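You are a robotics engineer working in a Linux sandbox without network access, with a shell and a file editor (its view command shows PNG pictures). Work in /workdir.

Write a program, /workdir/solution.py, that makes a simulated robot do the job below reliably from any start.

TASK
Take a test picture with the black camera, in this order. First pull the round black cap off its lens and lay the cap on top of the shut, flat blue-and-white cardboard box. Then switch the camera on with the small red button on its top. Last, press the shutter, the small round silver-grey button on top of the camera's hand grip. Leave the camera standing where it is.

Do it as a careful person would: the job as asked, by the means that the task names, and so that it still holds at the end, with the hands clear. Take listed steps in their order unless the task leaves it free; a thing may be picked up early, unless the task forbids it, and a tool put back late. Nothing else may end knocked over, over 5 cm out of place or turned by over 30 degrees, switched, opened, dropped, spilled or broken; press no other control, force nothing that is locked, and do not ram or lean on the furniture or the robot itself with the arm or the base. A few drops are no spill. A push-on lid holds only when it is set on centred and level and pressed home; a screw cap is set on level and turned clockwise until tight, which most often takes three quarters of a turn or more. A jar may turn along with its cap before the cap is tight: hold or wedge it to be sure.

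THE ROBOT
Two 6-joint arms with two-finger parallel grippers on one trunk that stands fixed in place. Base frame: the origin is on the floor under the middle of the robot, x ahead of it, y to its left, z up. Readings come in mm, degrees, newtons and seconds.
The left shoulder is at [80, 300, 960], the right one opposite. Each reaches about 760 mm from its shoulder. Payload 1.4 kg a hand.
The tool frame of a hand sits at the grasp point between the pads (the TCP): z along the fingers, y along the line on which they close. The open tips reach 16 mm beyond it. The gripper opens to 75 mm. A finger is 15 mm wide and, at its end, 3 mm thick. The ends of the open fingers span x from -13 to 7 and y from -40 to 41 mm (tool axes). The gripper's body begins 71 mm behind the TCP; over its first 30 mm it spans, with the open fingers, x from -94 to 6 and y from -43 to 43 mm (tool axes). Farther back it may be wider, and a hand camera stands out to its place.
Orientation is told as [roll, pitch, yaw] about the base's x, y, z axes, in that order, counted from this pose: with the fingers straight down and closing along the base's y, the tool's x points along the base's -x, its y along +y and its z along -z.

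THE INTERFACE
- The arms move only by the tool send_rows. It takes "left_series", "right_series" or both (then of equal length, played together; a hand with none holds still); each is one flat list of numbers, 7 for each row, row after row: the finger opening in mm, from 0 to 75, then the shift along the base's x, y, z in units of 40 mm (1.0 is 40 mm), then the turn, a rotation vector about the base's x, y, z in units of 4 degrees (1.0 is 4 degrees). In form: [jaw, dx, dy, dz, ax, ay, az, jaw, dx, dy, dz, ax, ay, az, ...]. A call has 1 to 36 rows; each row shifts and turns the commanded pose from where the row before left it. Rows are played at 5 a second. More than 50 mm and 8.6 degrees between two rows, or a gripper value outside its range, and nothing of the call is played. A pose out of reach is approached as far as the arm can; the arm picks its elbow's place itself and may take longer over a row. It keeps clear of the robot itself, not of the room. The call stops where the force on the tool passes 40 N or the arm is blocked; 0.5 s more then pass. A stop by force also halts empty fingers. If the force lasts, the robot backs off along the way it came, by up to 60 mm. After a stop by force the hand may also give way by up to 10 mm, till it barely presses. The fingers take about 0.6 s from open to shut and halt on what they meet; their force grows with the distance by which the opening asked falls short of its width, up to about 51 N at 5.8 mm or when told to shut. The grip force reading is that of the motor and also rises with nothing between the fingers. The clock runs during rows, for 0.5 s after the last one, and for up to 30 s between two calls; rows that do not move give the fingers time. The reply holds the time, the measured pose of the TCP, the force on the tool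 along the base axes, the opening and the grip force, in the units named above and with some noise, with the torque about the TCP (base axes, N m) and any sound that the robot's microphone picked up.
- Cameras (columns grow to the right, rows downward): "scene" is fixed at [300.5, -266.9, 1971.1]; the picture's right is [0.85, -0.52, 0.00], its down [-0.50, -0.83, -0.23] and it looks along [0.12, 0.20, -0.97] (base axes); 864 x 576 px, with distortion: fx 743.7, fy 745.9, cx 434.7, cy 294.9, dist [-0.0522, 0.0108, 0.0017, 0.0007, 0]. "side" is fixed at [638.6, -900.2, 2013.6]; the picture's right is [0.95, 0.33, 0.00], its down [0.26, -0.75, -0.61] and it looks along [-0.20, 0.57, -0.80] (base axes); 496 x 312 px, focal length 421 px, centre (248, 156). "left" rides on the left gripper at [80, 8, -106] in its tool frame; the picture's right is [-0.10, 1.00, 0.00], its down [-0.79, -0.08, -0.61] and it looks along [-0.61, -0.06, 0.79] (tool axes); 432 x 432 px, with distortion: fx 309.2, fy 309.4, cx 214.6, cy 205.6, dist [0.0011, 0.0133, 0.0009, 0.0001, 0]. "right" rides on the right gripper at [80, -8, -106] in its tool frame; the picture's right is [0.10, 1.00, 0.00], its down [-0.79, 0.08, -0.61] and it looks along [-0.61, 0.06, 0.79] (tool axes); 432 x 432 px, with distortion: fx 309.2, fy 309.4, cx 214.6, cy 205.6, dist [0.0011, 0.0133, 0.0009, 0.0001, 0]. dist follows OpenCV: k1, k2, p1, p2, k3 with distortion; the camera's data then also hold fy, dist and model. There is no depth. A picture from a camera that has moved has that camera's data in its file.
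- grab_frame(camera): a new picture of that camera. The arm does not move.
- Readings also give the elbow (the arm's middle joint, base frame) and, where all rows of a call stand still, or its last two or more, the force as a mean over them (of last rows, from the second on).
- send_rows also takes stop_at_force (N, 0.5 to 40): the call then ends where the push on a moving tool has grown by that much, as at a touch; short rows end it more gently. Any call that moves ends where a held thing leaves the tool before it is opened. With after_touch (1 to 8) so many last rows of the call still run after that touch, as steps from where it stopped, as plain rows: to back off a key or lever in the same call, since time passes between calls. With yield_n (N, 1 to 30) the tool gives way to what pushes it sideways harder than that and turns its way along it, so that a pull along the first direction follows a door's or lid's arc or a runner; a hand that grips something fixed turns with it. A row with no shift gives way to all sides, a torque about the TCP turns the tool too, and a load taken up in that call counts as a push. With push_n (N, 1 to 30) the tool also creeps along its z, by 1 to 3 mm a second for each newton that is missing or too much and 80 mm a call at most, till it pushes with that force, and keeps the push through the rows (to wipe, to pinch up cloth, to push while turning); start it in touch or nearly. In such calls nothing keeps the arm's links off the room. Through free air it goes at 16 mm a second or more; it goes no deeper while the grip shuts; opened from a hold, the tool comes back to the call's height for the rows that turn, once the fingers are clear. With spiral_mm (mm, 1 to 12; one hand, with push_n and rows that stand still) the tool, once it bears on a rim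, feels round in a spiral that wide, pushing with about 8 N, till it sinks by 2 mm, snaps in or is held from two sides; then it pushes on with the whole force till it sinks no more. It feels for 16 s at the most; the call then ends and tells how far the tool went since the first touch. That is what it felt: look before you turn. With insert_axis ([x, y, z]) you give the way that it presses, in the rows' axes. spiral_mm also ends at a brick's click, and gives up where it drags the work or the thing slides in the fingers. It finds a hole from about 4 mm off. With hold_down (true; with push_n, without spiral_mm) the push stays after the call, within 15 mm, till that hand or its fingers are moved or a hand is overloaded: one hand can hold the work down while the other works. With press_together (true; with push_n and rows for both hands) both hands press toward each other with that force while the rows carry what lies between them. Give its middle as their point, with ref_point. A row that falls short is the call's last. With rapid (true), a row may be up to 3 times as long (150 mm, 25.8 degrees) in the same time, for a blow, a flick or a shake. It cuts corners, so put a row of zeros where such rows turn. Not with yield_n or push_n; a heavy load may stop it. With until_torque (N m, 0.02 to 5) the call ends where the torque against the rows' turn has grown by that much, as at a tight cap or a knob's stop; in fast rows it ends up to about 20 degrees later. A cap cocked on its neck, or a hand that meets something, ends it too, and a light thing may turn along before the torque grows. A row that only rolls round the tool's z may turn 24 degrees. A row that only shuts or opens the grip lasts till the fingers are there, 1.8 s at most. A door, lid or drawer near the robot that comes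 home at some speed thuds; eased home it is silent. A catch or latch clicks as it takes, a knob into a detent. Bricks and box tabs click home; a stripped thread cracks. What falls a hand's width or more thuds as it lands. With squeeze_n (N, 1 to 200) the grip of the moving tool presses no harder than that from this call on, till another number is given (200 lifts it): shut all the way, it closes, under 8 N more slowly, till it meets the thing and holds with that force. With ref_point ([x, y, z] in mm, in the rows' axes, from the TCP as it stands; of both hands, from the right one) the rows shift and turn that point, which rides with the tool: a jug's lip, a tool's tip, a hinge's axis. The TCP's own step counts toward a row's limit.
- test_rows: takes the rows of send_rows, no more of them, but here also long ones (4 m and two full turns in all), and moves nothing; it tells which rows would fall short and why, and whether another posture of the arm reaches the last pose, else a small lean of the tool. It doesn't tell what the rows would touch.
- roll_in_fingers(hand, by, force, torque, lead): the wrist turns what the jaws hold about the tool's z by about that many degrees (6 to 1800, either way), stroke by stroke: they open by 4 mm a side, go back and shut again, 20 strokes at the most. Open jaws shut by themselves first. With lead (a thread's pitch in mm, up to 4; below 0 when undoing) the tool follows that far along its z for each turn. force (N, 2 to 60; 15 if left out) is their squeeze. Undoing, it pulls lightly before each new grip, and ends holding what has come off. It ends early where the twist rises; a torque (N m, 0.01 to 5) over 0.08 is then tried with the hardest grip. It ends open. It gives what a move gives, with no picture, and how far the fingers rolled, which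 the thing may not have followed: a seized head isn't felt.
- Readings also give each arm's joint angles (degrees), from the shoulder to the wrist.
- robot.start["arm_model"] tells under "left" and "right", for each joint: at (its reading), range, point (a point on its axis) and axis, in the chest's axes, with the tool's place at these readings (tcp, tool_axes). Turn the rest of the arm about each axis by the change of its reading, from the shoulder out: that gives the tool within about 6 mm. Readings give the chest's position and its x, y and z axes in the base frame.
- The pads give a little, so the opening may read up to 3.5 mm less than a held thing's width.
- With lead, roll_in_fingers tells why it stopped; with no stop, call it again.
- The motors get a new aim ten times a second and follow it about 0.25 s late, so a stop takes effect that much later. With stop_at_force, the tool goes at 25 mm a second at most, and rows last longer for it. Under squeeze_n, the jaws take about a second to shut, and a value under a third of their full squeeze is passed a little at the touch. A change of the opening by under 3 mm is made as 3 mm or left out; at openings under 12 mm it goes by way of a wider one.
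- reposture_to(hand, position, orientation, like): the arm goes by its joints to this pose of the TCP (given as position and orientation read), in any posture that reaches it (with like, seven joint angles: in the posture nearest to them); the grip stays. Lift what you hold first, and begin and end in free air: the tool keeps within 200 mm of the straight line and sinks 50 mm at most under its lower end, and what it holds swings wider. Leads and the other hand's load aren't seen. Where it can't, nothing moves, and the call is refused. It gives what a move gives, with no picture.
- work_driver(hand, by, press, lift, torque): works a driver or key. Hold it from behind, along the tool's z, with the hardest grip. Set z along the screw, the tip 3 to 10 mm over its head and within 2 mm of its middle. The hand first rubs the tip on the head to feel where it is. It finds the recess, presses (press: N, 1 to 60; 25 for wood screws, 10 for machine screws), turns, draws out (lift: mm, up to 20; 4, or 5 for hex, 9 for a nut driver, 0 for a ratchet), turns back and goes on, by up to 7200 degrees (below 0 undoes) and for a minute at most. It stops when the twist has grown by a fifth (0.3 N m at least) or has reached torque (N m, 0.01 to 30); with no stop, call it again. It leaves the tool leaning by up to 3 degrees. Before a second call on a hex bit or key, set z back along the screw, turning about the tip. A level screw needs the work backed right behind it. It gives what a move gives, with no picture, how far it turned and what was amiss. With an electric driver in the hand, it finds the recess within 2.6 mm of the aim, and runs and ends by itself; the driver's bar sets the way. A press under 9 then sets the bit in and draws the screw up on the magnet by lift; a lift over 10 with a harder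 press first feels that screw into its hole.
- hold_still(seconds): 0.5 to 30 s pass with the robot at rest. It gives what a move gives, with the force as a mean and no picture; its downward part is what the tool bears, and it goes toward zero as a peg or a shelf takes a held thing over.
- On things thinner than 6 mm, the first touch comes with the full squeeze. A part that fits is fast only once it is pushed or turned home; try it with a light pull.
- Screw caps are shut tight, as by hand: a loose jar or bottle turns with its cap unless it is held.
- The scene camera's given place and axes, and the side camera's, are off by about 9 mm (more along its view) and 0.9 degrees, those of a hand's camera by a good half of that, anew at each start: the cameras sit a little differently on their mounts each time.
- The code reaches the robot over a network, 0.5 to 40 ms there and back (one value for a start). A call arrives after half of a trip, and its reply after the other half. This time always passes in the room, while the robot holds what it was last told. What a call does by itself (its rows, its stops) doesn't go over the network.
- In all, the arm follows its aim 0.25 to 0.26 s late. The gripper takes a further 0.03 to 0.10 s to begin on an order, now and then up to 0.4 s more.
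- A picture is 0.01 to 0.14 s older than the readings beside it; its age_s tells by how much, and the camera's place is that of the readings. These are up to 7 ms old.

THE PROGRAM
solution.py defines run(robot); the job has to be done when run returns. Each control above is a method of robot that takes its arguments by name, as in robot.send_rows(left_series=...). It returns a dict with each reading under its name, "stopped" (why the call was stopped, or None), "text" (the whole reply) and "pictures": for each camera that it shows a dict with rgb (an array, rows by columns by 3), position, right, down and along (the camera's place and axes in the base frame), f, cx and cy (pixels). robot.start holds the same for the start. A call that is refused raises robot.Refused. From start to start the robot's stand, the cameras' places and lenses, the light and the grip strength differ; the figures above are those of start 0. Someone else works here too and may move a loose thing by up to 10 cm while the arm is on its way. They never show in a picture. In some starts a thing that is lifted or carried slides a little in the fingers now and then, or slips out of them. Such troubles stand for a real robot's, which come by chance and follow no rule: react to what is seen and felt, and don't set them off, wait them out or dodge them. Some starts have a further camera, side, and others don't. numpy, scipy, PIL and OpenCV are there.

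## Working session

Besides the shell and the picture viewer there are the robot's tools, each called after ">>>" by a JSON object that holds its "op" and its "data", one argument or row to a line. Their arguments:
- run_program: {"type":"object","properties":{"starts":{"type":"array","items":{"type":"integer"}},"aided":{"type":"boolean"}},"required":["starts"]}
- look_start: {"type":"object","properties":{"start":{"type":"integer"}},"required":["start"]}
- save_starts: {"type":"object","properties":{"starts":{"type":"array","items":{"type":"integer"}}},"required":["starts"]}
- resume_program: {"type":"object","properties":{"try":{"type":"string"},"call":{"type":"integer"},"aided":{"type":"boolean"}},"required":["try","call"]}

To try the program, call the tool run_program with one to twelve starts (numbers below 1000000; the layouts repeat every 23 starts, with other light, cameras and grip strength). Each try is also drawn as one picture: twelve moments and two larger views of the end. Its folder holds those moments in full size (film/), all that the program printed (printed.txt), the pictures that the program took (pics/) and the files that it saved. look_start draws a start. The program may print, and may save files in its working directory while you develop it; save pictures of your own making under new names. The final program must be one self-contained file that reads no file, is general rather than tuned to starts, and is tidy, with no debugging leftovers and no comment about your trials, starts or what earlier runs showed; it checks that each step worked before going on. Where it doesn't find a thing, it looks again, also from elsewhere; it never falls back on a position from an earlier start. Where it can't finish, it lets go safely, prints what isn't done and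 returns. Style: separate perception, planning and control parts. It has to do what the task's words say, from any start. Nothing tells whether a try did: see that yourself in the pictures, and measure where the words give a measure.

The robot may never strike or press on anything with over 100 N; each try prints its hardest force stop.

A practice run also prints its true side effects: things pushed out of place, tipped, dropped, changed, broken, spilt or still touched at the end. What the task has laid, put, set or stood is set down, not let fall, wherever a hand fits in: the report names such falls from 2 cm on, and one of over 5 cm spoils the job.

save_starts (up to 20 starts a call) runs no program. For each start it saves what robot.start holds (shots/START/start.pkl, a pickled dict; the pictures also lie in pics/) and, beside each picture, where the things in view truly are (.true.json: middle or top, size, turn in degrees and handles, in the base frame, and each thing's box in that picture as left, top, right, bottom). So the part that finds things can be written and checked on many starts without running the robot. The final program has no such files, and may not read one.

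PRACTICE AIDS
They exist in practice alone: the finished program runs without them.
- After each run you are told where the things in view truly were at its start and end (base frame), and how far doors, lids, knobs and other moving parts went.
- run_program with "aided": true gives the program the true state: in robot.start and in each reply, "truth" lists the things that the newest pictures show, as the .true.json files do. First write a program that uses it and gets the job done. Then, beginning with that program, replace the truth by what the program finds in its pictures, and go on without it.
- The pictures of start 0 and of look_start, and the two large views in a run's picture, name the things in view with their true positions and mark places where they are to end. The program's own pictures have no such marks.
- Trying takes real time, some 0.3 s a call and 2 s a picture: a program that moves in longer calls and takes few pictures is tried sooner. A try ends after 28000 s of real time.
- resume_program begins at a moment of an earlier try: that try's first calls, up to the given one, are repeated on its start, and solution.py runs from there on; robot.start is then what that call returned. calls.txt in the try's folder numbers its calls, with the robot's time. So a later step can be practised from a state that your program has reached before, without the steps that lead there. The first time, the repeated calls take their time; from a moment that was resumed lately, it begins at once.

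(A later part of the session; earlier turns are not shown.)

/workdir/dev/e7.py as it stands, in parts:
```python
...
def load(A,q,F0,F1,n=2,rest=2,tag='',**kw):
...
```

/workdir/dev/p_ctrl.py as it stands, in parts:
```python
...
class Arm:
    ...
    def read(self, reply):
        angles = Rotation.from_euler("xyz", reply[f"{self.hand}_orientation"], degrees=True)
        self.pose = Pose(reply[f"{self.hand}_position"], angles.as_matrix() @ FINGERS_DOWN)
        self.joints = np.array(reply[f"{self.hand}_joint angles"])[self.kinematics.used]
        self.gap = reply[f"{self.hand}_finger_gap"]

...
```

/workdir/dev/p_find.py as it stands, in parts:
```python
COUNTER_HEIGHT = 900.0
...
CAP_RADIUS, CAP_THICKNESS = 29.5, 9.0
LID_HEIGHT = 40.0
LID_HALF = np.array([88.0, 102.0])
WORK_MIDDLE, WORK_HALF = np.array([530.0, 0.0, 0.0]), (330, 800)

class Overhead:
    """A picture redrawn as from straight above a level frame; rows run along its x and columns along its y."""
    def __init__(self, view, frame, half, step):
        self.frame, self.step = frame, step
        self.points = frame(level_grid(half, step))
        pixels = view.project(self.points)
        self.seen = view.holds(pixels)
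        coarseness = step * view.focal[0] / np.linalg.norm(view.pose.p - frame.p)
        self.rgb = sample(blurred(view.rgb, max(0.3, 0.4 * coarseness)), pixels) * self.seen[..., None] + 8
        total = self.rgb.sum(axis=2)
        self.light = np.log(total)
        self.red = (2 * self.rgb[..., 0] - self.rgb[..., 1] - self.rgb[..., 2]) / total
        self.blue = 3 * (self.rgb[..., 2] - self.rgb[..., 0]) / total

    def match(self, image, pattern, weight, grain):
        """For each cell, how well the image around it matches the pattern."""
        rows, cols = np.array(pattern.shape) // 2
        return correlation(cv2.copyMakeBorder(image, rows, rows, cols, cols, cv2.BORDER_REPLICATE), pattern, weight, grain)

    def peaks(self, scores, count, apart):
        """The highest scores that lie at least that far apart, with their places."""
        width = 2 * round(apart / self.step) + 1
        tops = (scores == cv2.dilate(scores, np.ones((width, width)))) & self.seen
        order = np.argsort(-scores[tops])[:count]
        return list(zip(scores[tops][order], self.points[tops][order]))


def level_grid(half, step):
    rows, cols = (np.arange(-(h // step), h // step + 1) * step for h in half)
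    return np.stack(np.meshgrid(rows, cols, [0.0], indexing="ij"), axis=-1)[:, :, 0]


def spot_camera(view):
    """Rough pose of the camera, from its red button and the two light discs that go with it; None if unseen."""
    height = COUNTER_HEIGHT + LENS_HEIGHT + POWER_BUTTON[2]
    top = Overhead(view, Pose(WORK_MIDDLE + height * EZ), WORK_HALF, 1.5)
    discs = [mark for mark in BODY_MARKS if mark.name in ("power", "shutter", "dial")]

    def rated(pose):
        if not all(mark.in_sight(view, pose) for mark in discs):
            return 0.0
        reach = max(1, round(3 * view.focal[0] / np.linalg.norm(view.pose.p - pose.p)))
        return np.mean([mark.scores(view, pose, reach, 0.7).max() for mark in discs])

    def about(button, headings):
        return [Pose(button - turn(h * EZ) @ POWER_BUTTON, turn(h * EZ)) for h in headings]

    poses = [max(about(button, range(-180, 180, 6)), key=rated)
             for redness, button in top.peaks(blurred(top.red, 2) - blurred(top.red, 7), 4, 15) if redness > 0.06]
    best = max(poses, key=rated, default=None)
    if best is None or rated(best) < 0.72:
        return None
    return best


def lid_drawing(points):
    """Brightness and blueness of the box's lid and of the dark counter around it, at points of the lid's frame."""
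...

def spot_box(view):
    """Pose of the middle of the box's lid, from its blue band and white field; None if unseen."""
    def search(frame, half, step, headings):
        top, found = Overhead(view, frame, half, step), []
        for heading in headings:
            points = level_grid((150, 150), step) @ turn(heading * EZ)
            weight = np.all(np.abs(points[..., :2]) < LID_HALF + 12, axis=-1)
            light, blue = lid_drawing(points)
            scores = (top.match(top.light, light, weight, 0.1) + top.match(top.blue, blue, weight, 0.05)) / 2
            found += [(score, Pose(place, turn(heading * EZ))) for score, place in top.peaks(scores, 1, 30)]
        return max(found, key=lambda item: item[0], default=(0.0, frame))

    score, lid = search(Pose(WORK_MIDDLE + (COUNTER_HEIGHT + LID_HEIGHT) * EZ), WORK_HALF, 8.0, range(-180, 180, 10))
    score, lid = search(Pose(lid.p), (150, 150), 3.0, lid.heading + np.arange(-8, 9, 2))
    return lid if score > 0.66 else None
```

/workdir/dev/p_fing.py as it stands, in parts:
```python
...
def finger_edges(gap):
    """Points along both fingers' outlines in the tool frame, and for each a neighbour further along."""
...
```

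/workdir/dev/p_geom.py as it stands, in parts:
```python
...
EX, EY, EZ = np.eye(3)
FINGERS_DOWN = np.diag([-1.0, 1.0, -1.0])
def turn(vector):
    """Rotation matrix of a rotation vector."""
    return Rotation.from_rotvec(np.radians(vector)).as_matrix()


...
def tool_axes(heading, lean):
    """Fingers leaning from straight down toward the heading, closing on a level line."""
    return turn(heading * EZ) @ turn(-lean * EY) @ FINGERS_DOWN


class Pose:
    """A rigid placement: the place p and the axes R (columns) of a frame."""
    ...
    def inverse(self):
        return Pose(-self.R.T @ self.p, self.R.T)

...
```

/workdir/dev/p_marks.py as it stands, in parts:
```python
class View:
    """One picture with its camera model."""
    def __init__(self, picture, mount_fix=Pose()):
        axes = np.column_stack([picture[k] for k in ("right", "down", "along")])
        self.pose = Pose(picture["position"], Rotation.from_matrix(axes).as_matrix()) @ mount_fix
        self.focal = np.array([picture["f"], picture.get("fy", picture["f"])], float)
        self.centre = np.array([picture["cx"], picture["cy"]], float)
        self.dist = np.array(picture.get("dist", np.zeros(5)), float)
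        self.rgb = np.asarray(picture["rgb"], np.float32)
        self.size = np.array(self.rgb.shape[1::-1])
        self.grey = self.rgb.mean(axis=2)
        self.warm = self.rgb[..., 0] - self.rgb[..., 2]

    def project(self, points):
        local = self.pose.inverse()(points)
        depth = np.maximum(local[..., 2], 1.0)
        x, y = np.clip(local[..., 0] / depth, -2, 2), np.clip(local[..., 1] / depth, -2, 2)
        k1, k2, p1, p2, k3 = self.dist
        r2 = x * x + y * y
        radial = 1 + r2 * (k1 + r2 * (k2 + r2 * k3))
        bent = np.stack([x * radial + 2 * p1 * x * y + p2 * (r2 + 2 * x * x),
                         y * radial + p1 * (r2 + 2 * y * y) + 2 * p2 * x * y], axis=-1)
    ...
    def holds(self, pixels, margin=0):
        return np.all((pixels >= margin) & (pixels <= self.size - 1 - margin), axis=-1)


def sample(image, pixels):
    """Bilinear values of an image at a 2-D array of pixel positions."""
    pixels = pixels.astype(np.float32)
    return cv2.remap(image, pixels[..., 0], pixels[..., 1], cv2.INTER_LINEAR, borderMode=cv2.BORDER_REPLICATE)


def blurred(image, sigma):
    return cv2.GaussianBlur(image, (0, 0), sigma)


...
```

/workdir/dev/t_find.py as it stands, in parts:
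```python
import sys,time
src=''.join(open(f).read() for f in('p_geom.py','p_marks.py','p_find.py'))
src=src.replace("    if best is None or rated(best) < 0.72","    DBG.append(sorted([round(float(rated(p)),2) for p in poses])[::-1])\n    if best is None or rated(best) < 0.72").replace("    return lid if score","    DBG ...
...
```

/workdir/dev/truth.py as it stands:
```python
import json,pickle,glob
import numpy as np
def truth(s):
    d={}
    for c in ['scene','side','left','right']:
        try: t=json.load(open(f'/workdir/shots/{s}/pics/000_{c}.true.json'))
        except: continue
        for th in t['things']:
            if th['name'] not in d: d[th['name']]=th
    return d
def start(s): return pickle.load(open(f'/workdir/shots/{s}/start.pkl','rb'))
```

View /workdir/dev/z.png

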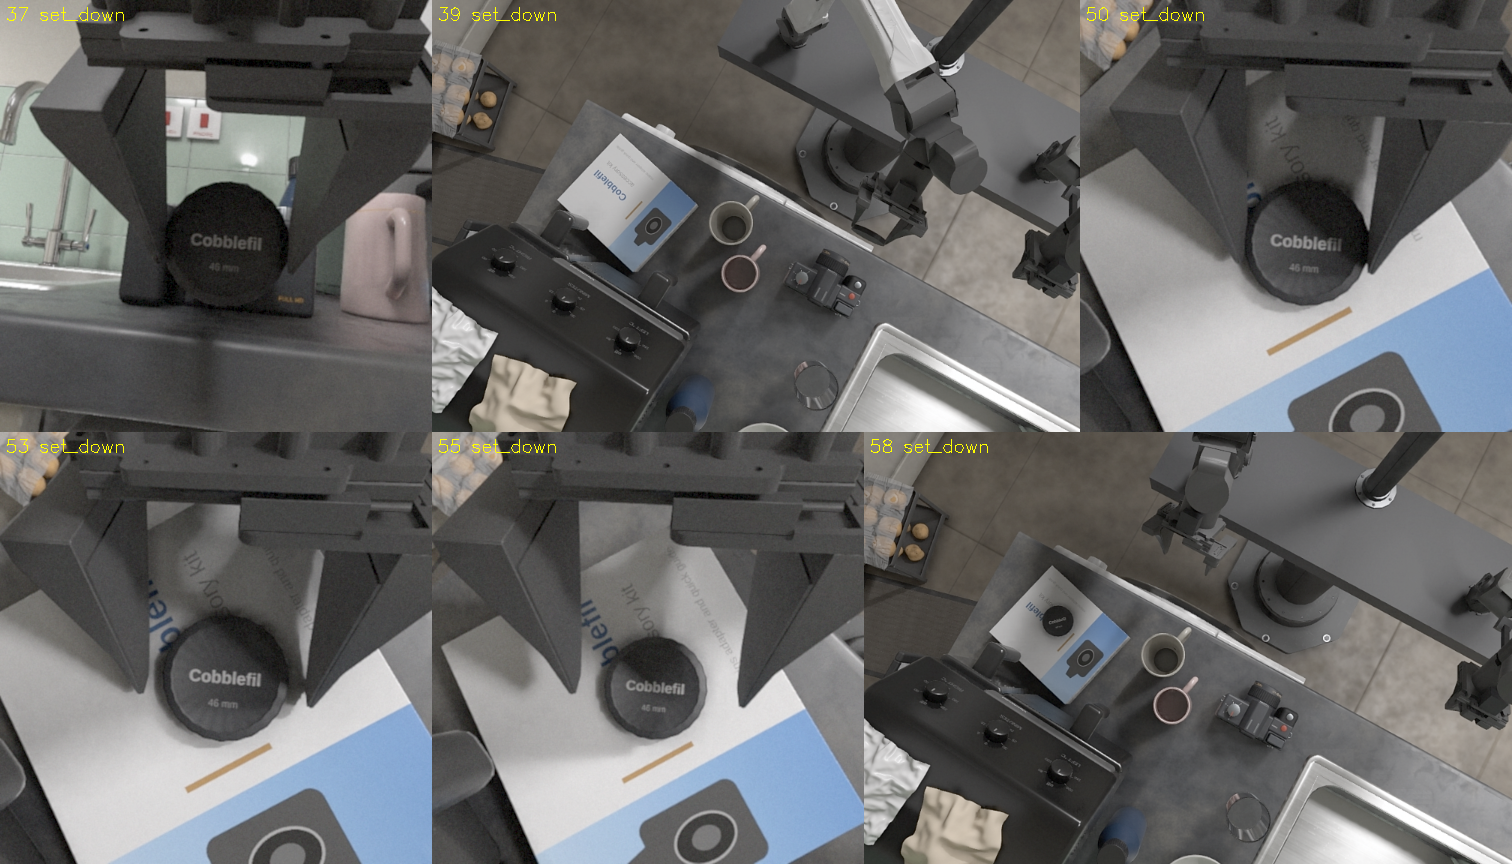

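```bash
cd /workdir/dev && cat t_find.py && python3 - <<'E'
import re
s=open('p_find.py').read()
old=s[s.index("    def match(self"):s.index("    def peaks(self")]
new='''    def match(self, image, pattern, weight, grain):
        """For each cell, how well what is seen of the image around it matches the pattern."""
        def mean(values, factors):
            factors = (factors * weight / weight.sum()).astype(np.float32)
            return cv2.filter2D((values * self.seen).astype(np.float32), -1, factors, borderType=cv2.BORDER_CONSTANT)

        share = np.maximum(mean(1, 1), 1e-3)
        a, b, aa, bb, ab = (mean(*pair) / share for pair in
                            ((image, 1), (1, pattern), (image ** 2, 1), (1, pattern ** 2), (image, pattern)))
        spreads = (np.maximum(aa - a * a, 0) + grain ** 2) * (np.maximum(bb - b * b, 0) + 0.005)
        return (ab - a * b) / np.sqrt(spreads) * np.minimum(share / 0.25, 1)

'''
s=s.replace(old,new)
s=s.replace("self.seen = view.holds(pixels)","self.seen = view.holds(pixels) & (sample(view.clear, pixels) > 0.99)")
s=s.replace(" * self.seen[..., None] + 8"," + 8")
s=s.replace("tops = (scores == cv2.dilate(scores, np.ones((width, width)))) & self.seen","tops = scores == cv2.dilate(scores, np.ones((width, width)))")
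s=s.replace("for redness, button in top.peaks(blurred(top.red, 2) - blurred(top.red, 7), 4, 15) if redness > 0.06]",
            "for redness, button in top.peaks((blurred(top.red, 2) - blurred(top.red, 7)) * top.seen, 4, 15) if redness > 0.06]")
s=s.replace('''def spot_box(view):
    """Pose of the middle of the box's lid, from its blue band and white field; None if unseen."""''',
'''def spot_box(view, near=None):
    """Pose of the middle of the box's lid, from its blue band and white field; None if unseen."""''')
s=s.replace('''    score, lid = search(Pose(WORK_MIDDLE + (COUNTER_HEIGHT + LID_HEIGHT) * EZ), WORK_HALF, 8.0, range(-180, 180, 10))
''','''    if near is None:
        _, lid = search(Pose(WORK_MIDDLE + (COUNTER_HEIGHT + LID_HEIGHT) * EZ), WORK_HALF, 8.0, range(-180, 180, 10))
    else:
        _, lid = search(Pose(near.p), (260, 260), 6.0, near.heading + np.arange(-30, 31, 6))
''')
s=s.replace("    return lid if score > 0.66 else None","    global SC; SC=score\n    return lid if score > 0.66 else None")
open('p_find.py','w').write(s)
s=open('p_marks.py').read()
s=s.replace('''        self.warm = self.rgb[..., 0] - self.rgb[..., 2]
''','''        self.warm = self.rgb[..., 0] - self.rgb[..., 2]
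        self.clear = np.ones_like(self.grey)

    def cover(self, points):
        """Marks what lies behind these points, taken as one lump, as hidden."""
        outline = cv2.convexHull(self.project(points).round().astype(np.int32))
        cv2.fillConvexPoly(self.clear, outline, 0)
        cv2.polylines(self.clear, [outline], True, 0, 24)
        return self
''')
open('p_marks.py','w').write(s)
E
```

```text
import sys,time
src=''.join(open(f).read() for f in('p_geom.py','p_marks.py','p_find.py'))
src=src.replace("    if best is None or rated(best) < 0.72","    DBG.append(sorted([round(float(rated(p)),2) for p in poses])[::-1])\n    if best is None or rated(best) < 0.72").replace("    return lid if score","    DBG.append(round(float(score),2))\n    return lid if score")
DBG=[]; exec(src)
from truth import *
from multiprocessing import Pool
np.set_printoptions(precision=0,suppress=True,linewidth=200)
cv2.setNumThreads(1)
def one(s):
    st=start(s); t=truth(s); v=View(st['pictures'][sys.argv[1]]); DBG.clear()
    t0=time.time(); c=spot_camera(v); t1=time.time(); b=spot_box(v); t2=time.time()
    return f"{s} cam {None if c is None else (c.p-t['lens cap']['centre'],round(c.heading))} box {None if b is None else (b.p-t['camera box']['centre'],round(b.heading))} {DBG} {t1-t0:.1f} {t2-t1:.1f}".replace('array','')
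with Pool(2) as p: print('\n'.join(p.map(one,range(16))))
```

```bash
cd /workdir/dev && cat >> p_fing.py <<'E'
def gripper_outline(gap):
    """Points of the tool frame that enclose what the gripper hides from its hand camera."""
    return np.vstack([finger_edges(gap)[0], [[x, y, -52] for x in (6, -94) for y in (-110, 110)]])


E
python3 - <<'E'
s=open('/workdir/dev/p_fing.py').read()
import re
s=re.sub(r"\n{3,}","\n\n\n",s); open('/workdir/dev/p_fing.py','w').write(s.rstrip('\n')+'\n')
s=open('/workdir/dev/p_find.py').read()
s=s.replace('''WORK_MIDDLE, WORK_HALF''','''CAP_RIM = np.array([[x, CAP_RADIUS * np.cos(a), CAP_RADIUS * np.sin(a)]
                    for x in (-CAP_THICKNESS / 2, CAP_THICKNESS / 2) for a in np.radians(np.arange(0, 360, 20))])
WORK_MIDDLE, WORK_HALF''',1)
open('/workdir/dev/p_find.py','w').write(s)
E
cat > t_hb.py <<'E'
import sys,pickle,time
exec(''.join(open(f).read() for f in('p_geom.py','p_marks.py','p_fing.py','p_find.py')))
np.set_printoptions(precision=0,suppress=True,linewidth=200)
L=pickle.load(open(f'../runs/014_start2/log.pkl','rb')); ims=[]
for r in L:
    if r['n'] in (50,53,55):
        v=View(r['pictures']['right']); rd=r['reading']
        pose=Pose(rd['right_position'],Rotation.from_euler('xyz',rd['right_orientation'],degrees=True).as_matrix()@FINGERS_DOWN)
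        cap=Pose([0,0,0]); G=Pose(np.array([.3,0,0])-tool_axes(0,60)@[-7,0,15.5],tool_axes(0,60))
        v.cover(pose(np.vstack([gripper_outline(rd['right_finger_gap']),G.inverse()(CAP_RIM)])))
        t=time.time(); b=spot_box(v,Pose([580,-380,940],turn([0,0,-5]))); print(r['n'],b and (b.p,b.heading),SC,time.time()-t)
        ims.append((v.rgb*(0.4+0.6*v.clear[...,None])).astype(np.uint8)[::-1,::-1,::-1])
cv2.imwrite('z.png',np.hstack(ims))
E
python3 t_hb.py; sed -i 's/    return lid if score"/    global SC"/g; s/DBG.append(round(float(score),2))\\n    global SC"/DBG.append(round(float(score),2))\\n    global SC"/' t_find.py; python3 t_find.py scene; python3 t_find.py side 2>&1 | tail -16
```

```text
50 (array([ 538., -398.,  940.]), np.float64(-15.000000000000002)) 0.8286782 0.2519993782043457
53 (array([ 538., -398.,  940.]), np.float64(-15.000000000000002)) 0.8302475 0.24846601486206055
55 (array([ 538., -398.,  940.]), np.float64(-13.0)) 0.80540925 0.24260711669921875
0 cam (([ 4., -8.,  0.]), 0) box None [[0.86, 0.6, 0.53, 0.47], 0.51] 1.3 0.6
1 cam (([ 5., 11.,  0.]), 0) box (([ 7., 11., 22.]), -14) [[0.89, 0.57, 0.48, 0.43], 0.87] 0.9 0.6
2 cam (([-12.,  -2.,   0.]), 0) box (([-20.,  -5.,  22.]), -14) [[0.86, 0.53, 0.5, 0.46], 0.81] 1.0 0.6
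3 cam (([-11.,  -1.,   0.]), 0) box (([-15.,   4.,  22.]), -14) [[0.9, 0.56, 0.51, 0.28], 0.7] 0.9 0.6
4 cam (([-12.,   9.,   0.]), 0) box (([-17.,  13.,  22.]), -14) [[0.83, 0.62, 0.48, 0.48], 0.87] 0.9 0.5
5 cam (([10., 10.,  0.]), -6) box (([10., -2., 22.]), -14) [[0.85, 0.59, 0.51, 0.47], 0.81] 0.9 0.6
6 cam (([-2., -7.,  0.]), 0) box (([-4., -9., 22.]), -14) [[0.83, 0.65, 0.58, 0.51], 0.73] 0.8 0.5
7 cam (([ 2., 12.,  0.]), 0) box (([ 2.,  8., 22.]), -14) [[0.88, 0.54, 0.47, 0.46], 0.86] 0.8 0.6
8 cam (([  8., -18.,   0.]), 0) box (([  7., -15.,  22.]), -14) [[0.86, 0.54, 0.0, 0.0], 0.8] 0.7 0.6
9 cam (([ 0., -6.,  0.]), 0) box (([ 4., -5., 22.]), -14) [[0.85, 0.52, 0.52, 0.0], 0.85] 0.9 0.6
10 cam (([-16.,  -8.,   0.]), 0) box (([-14., -15.,  22.]), -14) [[0.87, 0.6, 0.54, 0.46], 0.78] 1.3 0.6
11 cam (([ 5., 10.,  0.]), 0) box (([-1.,  9., 22.]), -14) [[0.85, 0.52, 0.51, 0.42], 0.82] 0.8 0.6
12 cam (([-10.,   6.,   0.]), 0) box (([-14.,   9.,  22.]), -14) [[0.85, 0.59, 0.5, 0.0], 0.79] 1.0 0.6
13 cam (([  2., -15.,   0.]), 0) box (([ 2., -7., 22.]), -14) [[0.86, 0.53, 0.46, 0.45], 0.79] 1.3 0.6
14 cam (([-12., -11.,   0.]), 0) box (([-3., -2., 22.]), -12) [[0.86, 0.71, 0.63, 0.61], 0.83] 1.1 0.6
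15 cam (([ 5., -0.,  0.]), 0) box (([10., -2., 22.]), -14) [[0.9, 0.54, 0.51, 0.43], 0.82] 0.9 0.6
0 cam (([2., 5., 0.]), 0) box None [[0.88, 0.65, 0.64, 0.64], 0.58] 0.7 0.6
1 cam (([ 0., -1.,  0.]), 0) box None [[0.76, 0.7, 0.54, 0.41], 0.58] 0.8 0.6
2 cam (([-11.,   7.,   0.]), -6) box (([-6.,  6., 22.]), -14) [[0.88, 0.63, 0.43, 0.35], 0.7] 0.7 0.6
3 cam (([-2.,  9.,  0.]), -6) box None [[0.77, 0.7, 0.57, 0.54], 0.56] 0.9 0.6
4 cam (([9., 6., 0.]), 0) box (([ 7.,  8., 22.]), -14) [[0.85, 0.57, 0.53, 0.48], 0.85] 0.7 0.6
5 cam (([-7., -3.,  0.]), 0) box (([-4., -2., 22.]), -14) [[0.82, 0.71, 0.54, 0.42], 0.79] 0.6 0.6
6 cam (([-4.,  2.,  0.]), 0) box (([-4.,  4., 22.]), -14) [[0.81, 0.58, 0.5, 0.0], 0.71] 0.4 0.6
7 cam (([ 7., 30.,  0.]), -6) box (([ 5., 19., 22.]), -14) [[0.91, 0.73, 0.55, 0.52], 0.81] 0.7 0.6
8 cam (([ 9., 13.,  0.]), 0) box (([10., 14., 22.]), -14) [[0.91, 0.68, 0.52, 0.49], 0.79] 0.8 0.6
9 cam (([-11.,  -2.,   0.]), -6) box (([-6., -5., 22.]), -14) [[0.79, 0.46, 0.42, 0.42], 0.85] 0.7 0.6
10 cam (([ 4., 19.,  0.]), -6) box (([ 7.,  9., 22.]), -14) [[0.78, 0.6, 0.52, 0.51], 0.75] 0.7 0.6
11 cam (([-18.,  10.,   0.]), 0) box (([-17.,   6.,  22.]), -14) [[0.93, 0.68, 0.54, 0.26], 0.71] 0.7 0.6
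12 cam (([-3.,  1.,  0.]), 0) box (([ 4.,  9., 22.]), -14) [[0.83, 0.63, 0.5, 0.49], 0.8] 0.6 0.6
13 cam (([-7., 29.,  0.]), -6) box (([-3., 19., 22.]), -14) [[0.88, 0.51, 0.48, 0.47], 0.79] 0.7 0.6
14 cam (([  9., -15.,   0.]), 0) box (([  7., -10.,  22.]), -14) [[0.75, 0.61, 0.57, 0.48], 0.77] 0.7 0.6
15 cam (([-5., -4.,  0.]), -6) box (([-1., -5., 22.]), -14) [[0.85, 0.67, 0.55, 0.52], 0.81] 0.6 0.6
```

View /workdir/dev/z.png

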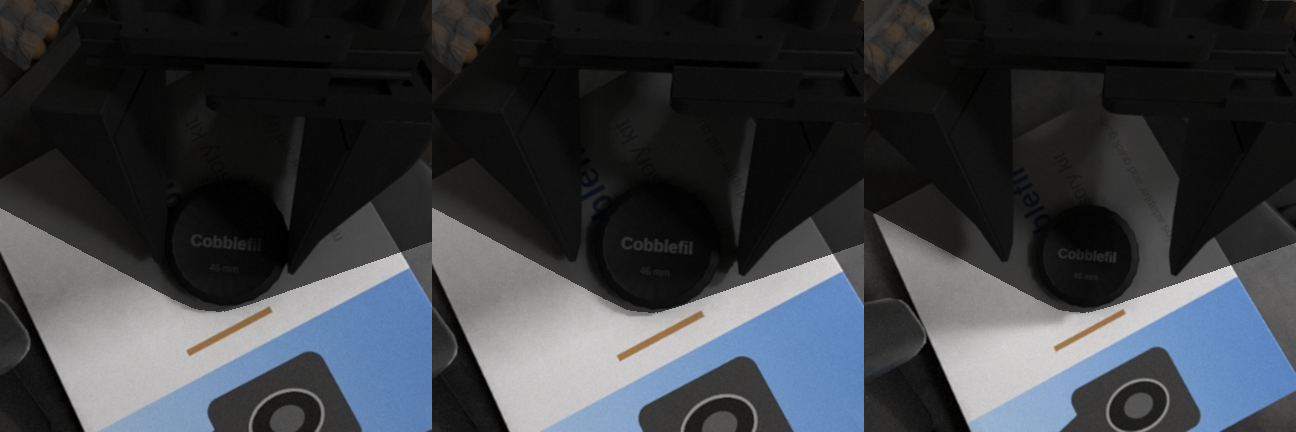

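```bash
cd /workdir/dev && python3 - <<'E'
s=open('p_find.py').read()
i=s.index("def spot_box")
s=s[:i]+'''def spot_box(view, near=None):
    """Pose of the middle of the box's lid, from its blue band and white field; None if unseen."""
    def search(middle, half, step, headings):
        top, found = Overhead(view, Pose(middle), half, step), []
        for heading in headings:
            points = level_grid((150, 150), step) @ turn(heading * EZ)
            weight = np.all(np.abs(points[..., :2]) < LID_HALF + 12, axis=-1)
            light, blue = lid_drawing(points)
            scores = (top.match(top.light, light, weight, 0.1) + top.match(top.blue, blue, weight, 0.05)) / 2
            scores *= np.minimum(top.share(weight) / (0.9 if near is None else 0.25), 1)
            found += [(score, Pose(place, turn(heading * EZ))) for score, place in top.peaks(scores, 1, 30)]
        return max(found, key=lambda item: item[0])

    if near is None:
        _, lid = search(WORK_MIDDLE + (COUNTER_HEIGHT + LID_HEIGHT) * EZ, WORK_HALF, 8.0, range(-180, 180, 10))
    else:
        _, lid = search(near.p, (260, 260), 6.0, near.heading + np.arange(-30, 31, 6))
    score, lid = search(lid.p, (150, 150), 3.0, lid.heading + np.arange(-8, 9, 2))
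    global SC; SC=score
    return lid if score > 0.66 else None
'''
old=s[s.index("    def match(self"):s.index("    def peaks(self")]
new='''    def share(self, weight, image=1.0, pattern=1.0):
        """For each cell, the weighted sum of image times pattern over what is seen around it; all weights add to 1."""
        kernel = np.float32(pattern * weight / weight.sum())
        return cv2.filter2D(np.float32(image * self.seen), -1, kernel, borderType=cv2.BORDER_CONSTANT)

    def match(self, image, pattern, weight, grain):
        """For each cell, the normalised correlation of the pattern with what is seen of the image around it."""
        seen = np.maximum(self.share(weight), 1e-3)
        a, b, aa, bb, ab = (self.share(weight, *pair) / seen for pair in
                            ((image, 1), (1, pattern), (image ** 2, 1), (1, pattern ** 2), (image, pattern)))
        return (ab - a * b) / np.sqrt((np.maximum(aa - a * a, 0) + grain ** 2) * (np.maximum(bb - b * b, 0) + 0.005))

'''
s=s.replace(old,new)
open('p_find.py','w').write(s)
E
python3 t_hb.py;  python3 t_find.py scene | cut -c1-120 | awk '{printf "%s:%s ", $1, $(NF-2)}'; python3 t_find.py side | awk '{printf "%s:%s ", $1, $(NF-2)}'
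```

```text
50 (array([ 538., -398.,  940.]), np.float64(-15.000000000000002)) 0.8286782 0.2899971008300781
53 (array([ 538., -398.,  940.]), np.float64(-15.000000000000002)) 0.8302475 0.2815265655517578
55 (array([ 538., -398.,  940.]), np.float64(-13.0)) 0.80540925 0.2801399230957031
0:0.67] 1:0.87] 2:0.81] 3:0.7] 4:0.87] 5:0.81] 6:0.73] 7:0.86] 8:0.8] 9:0.85] 10:0.78] 11:0.82] 12:0.79] 13:0.79] 14:0.83] 15:0.82] 0:0.58] 1:0.49] 2:0.7] 3:0.56] 4:0.85] 5:0.79] 6:0.71] 7:0.81] 8:0.79] 9:0.85] 10:0.75] 11:0.71] 12:0.8] 13:0.79] 14:0.77] 15:0.81] 
```

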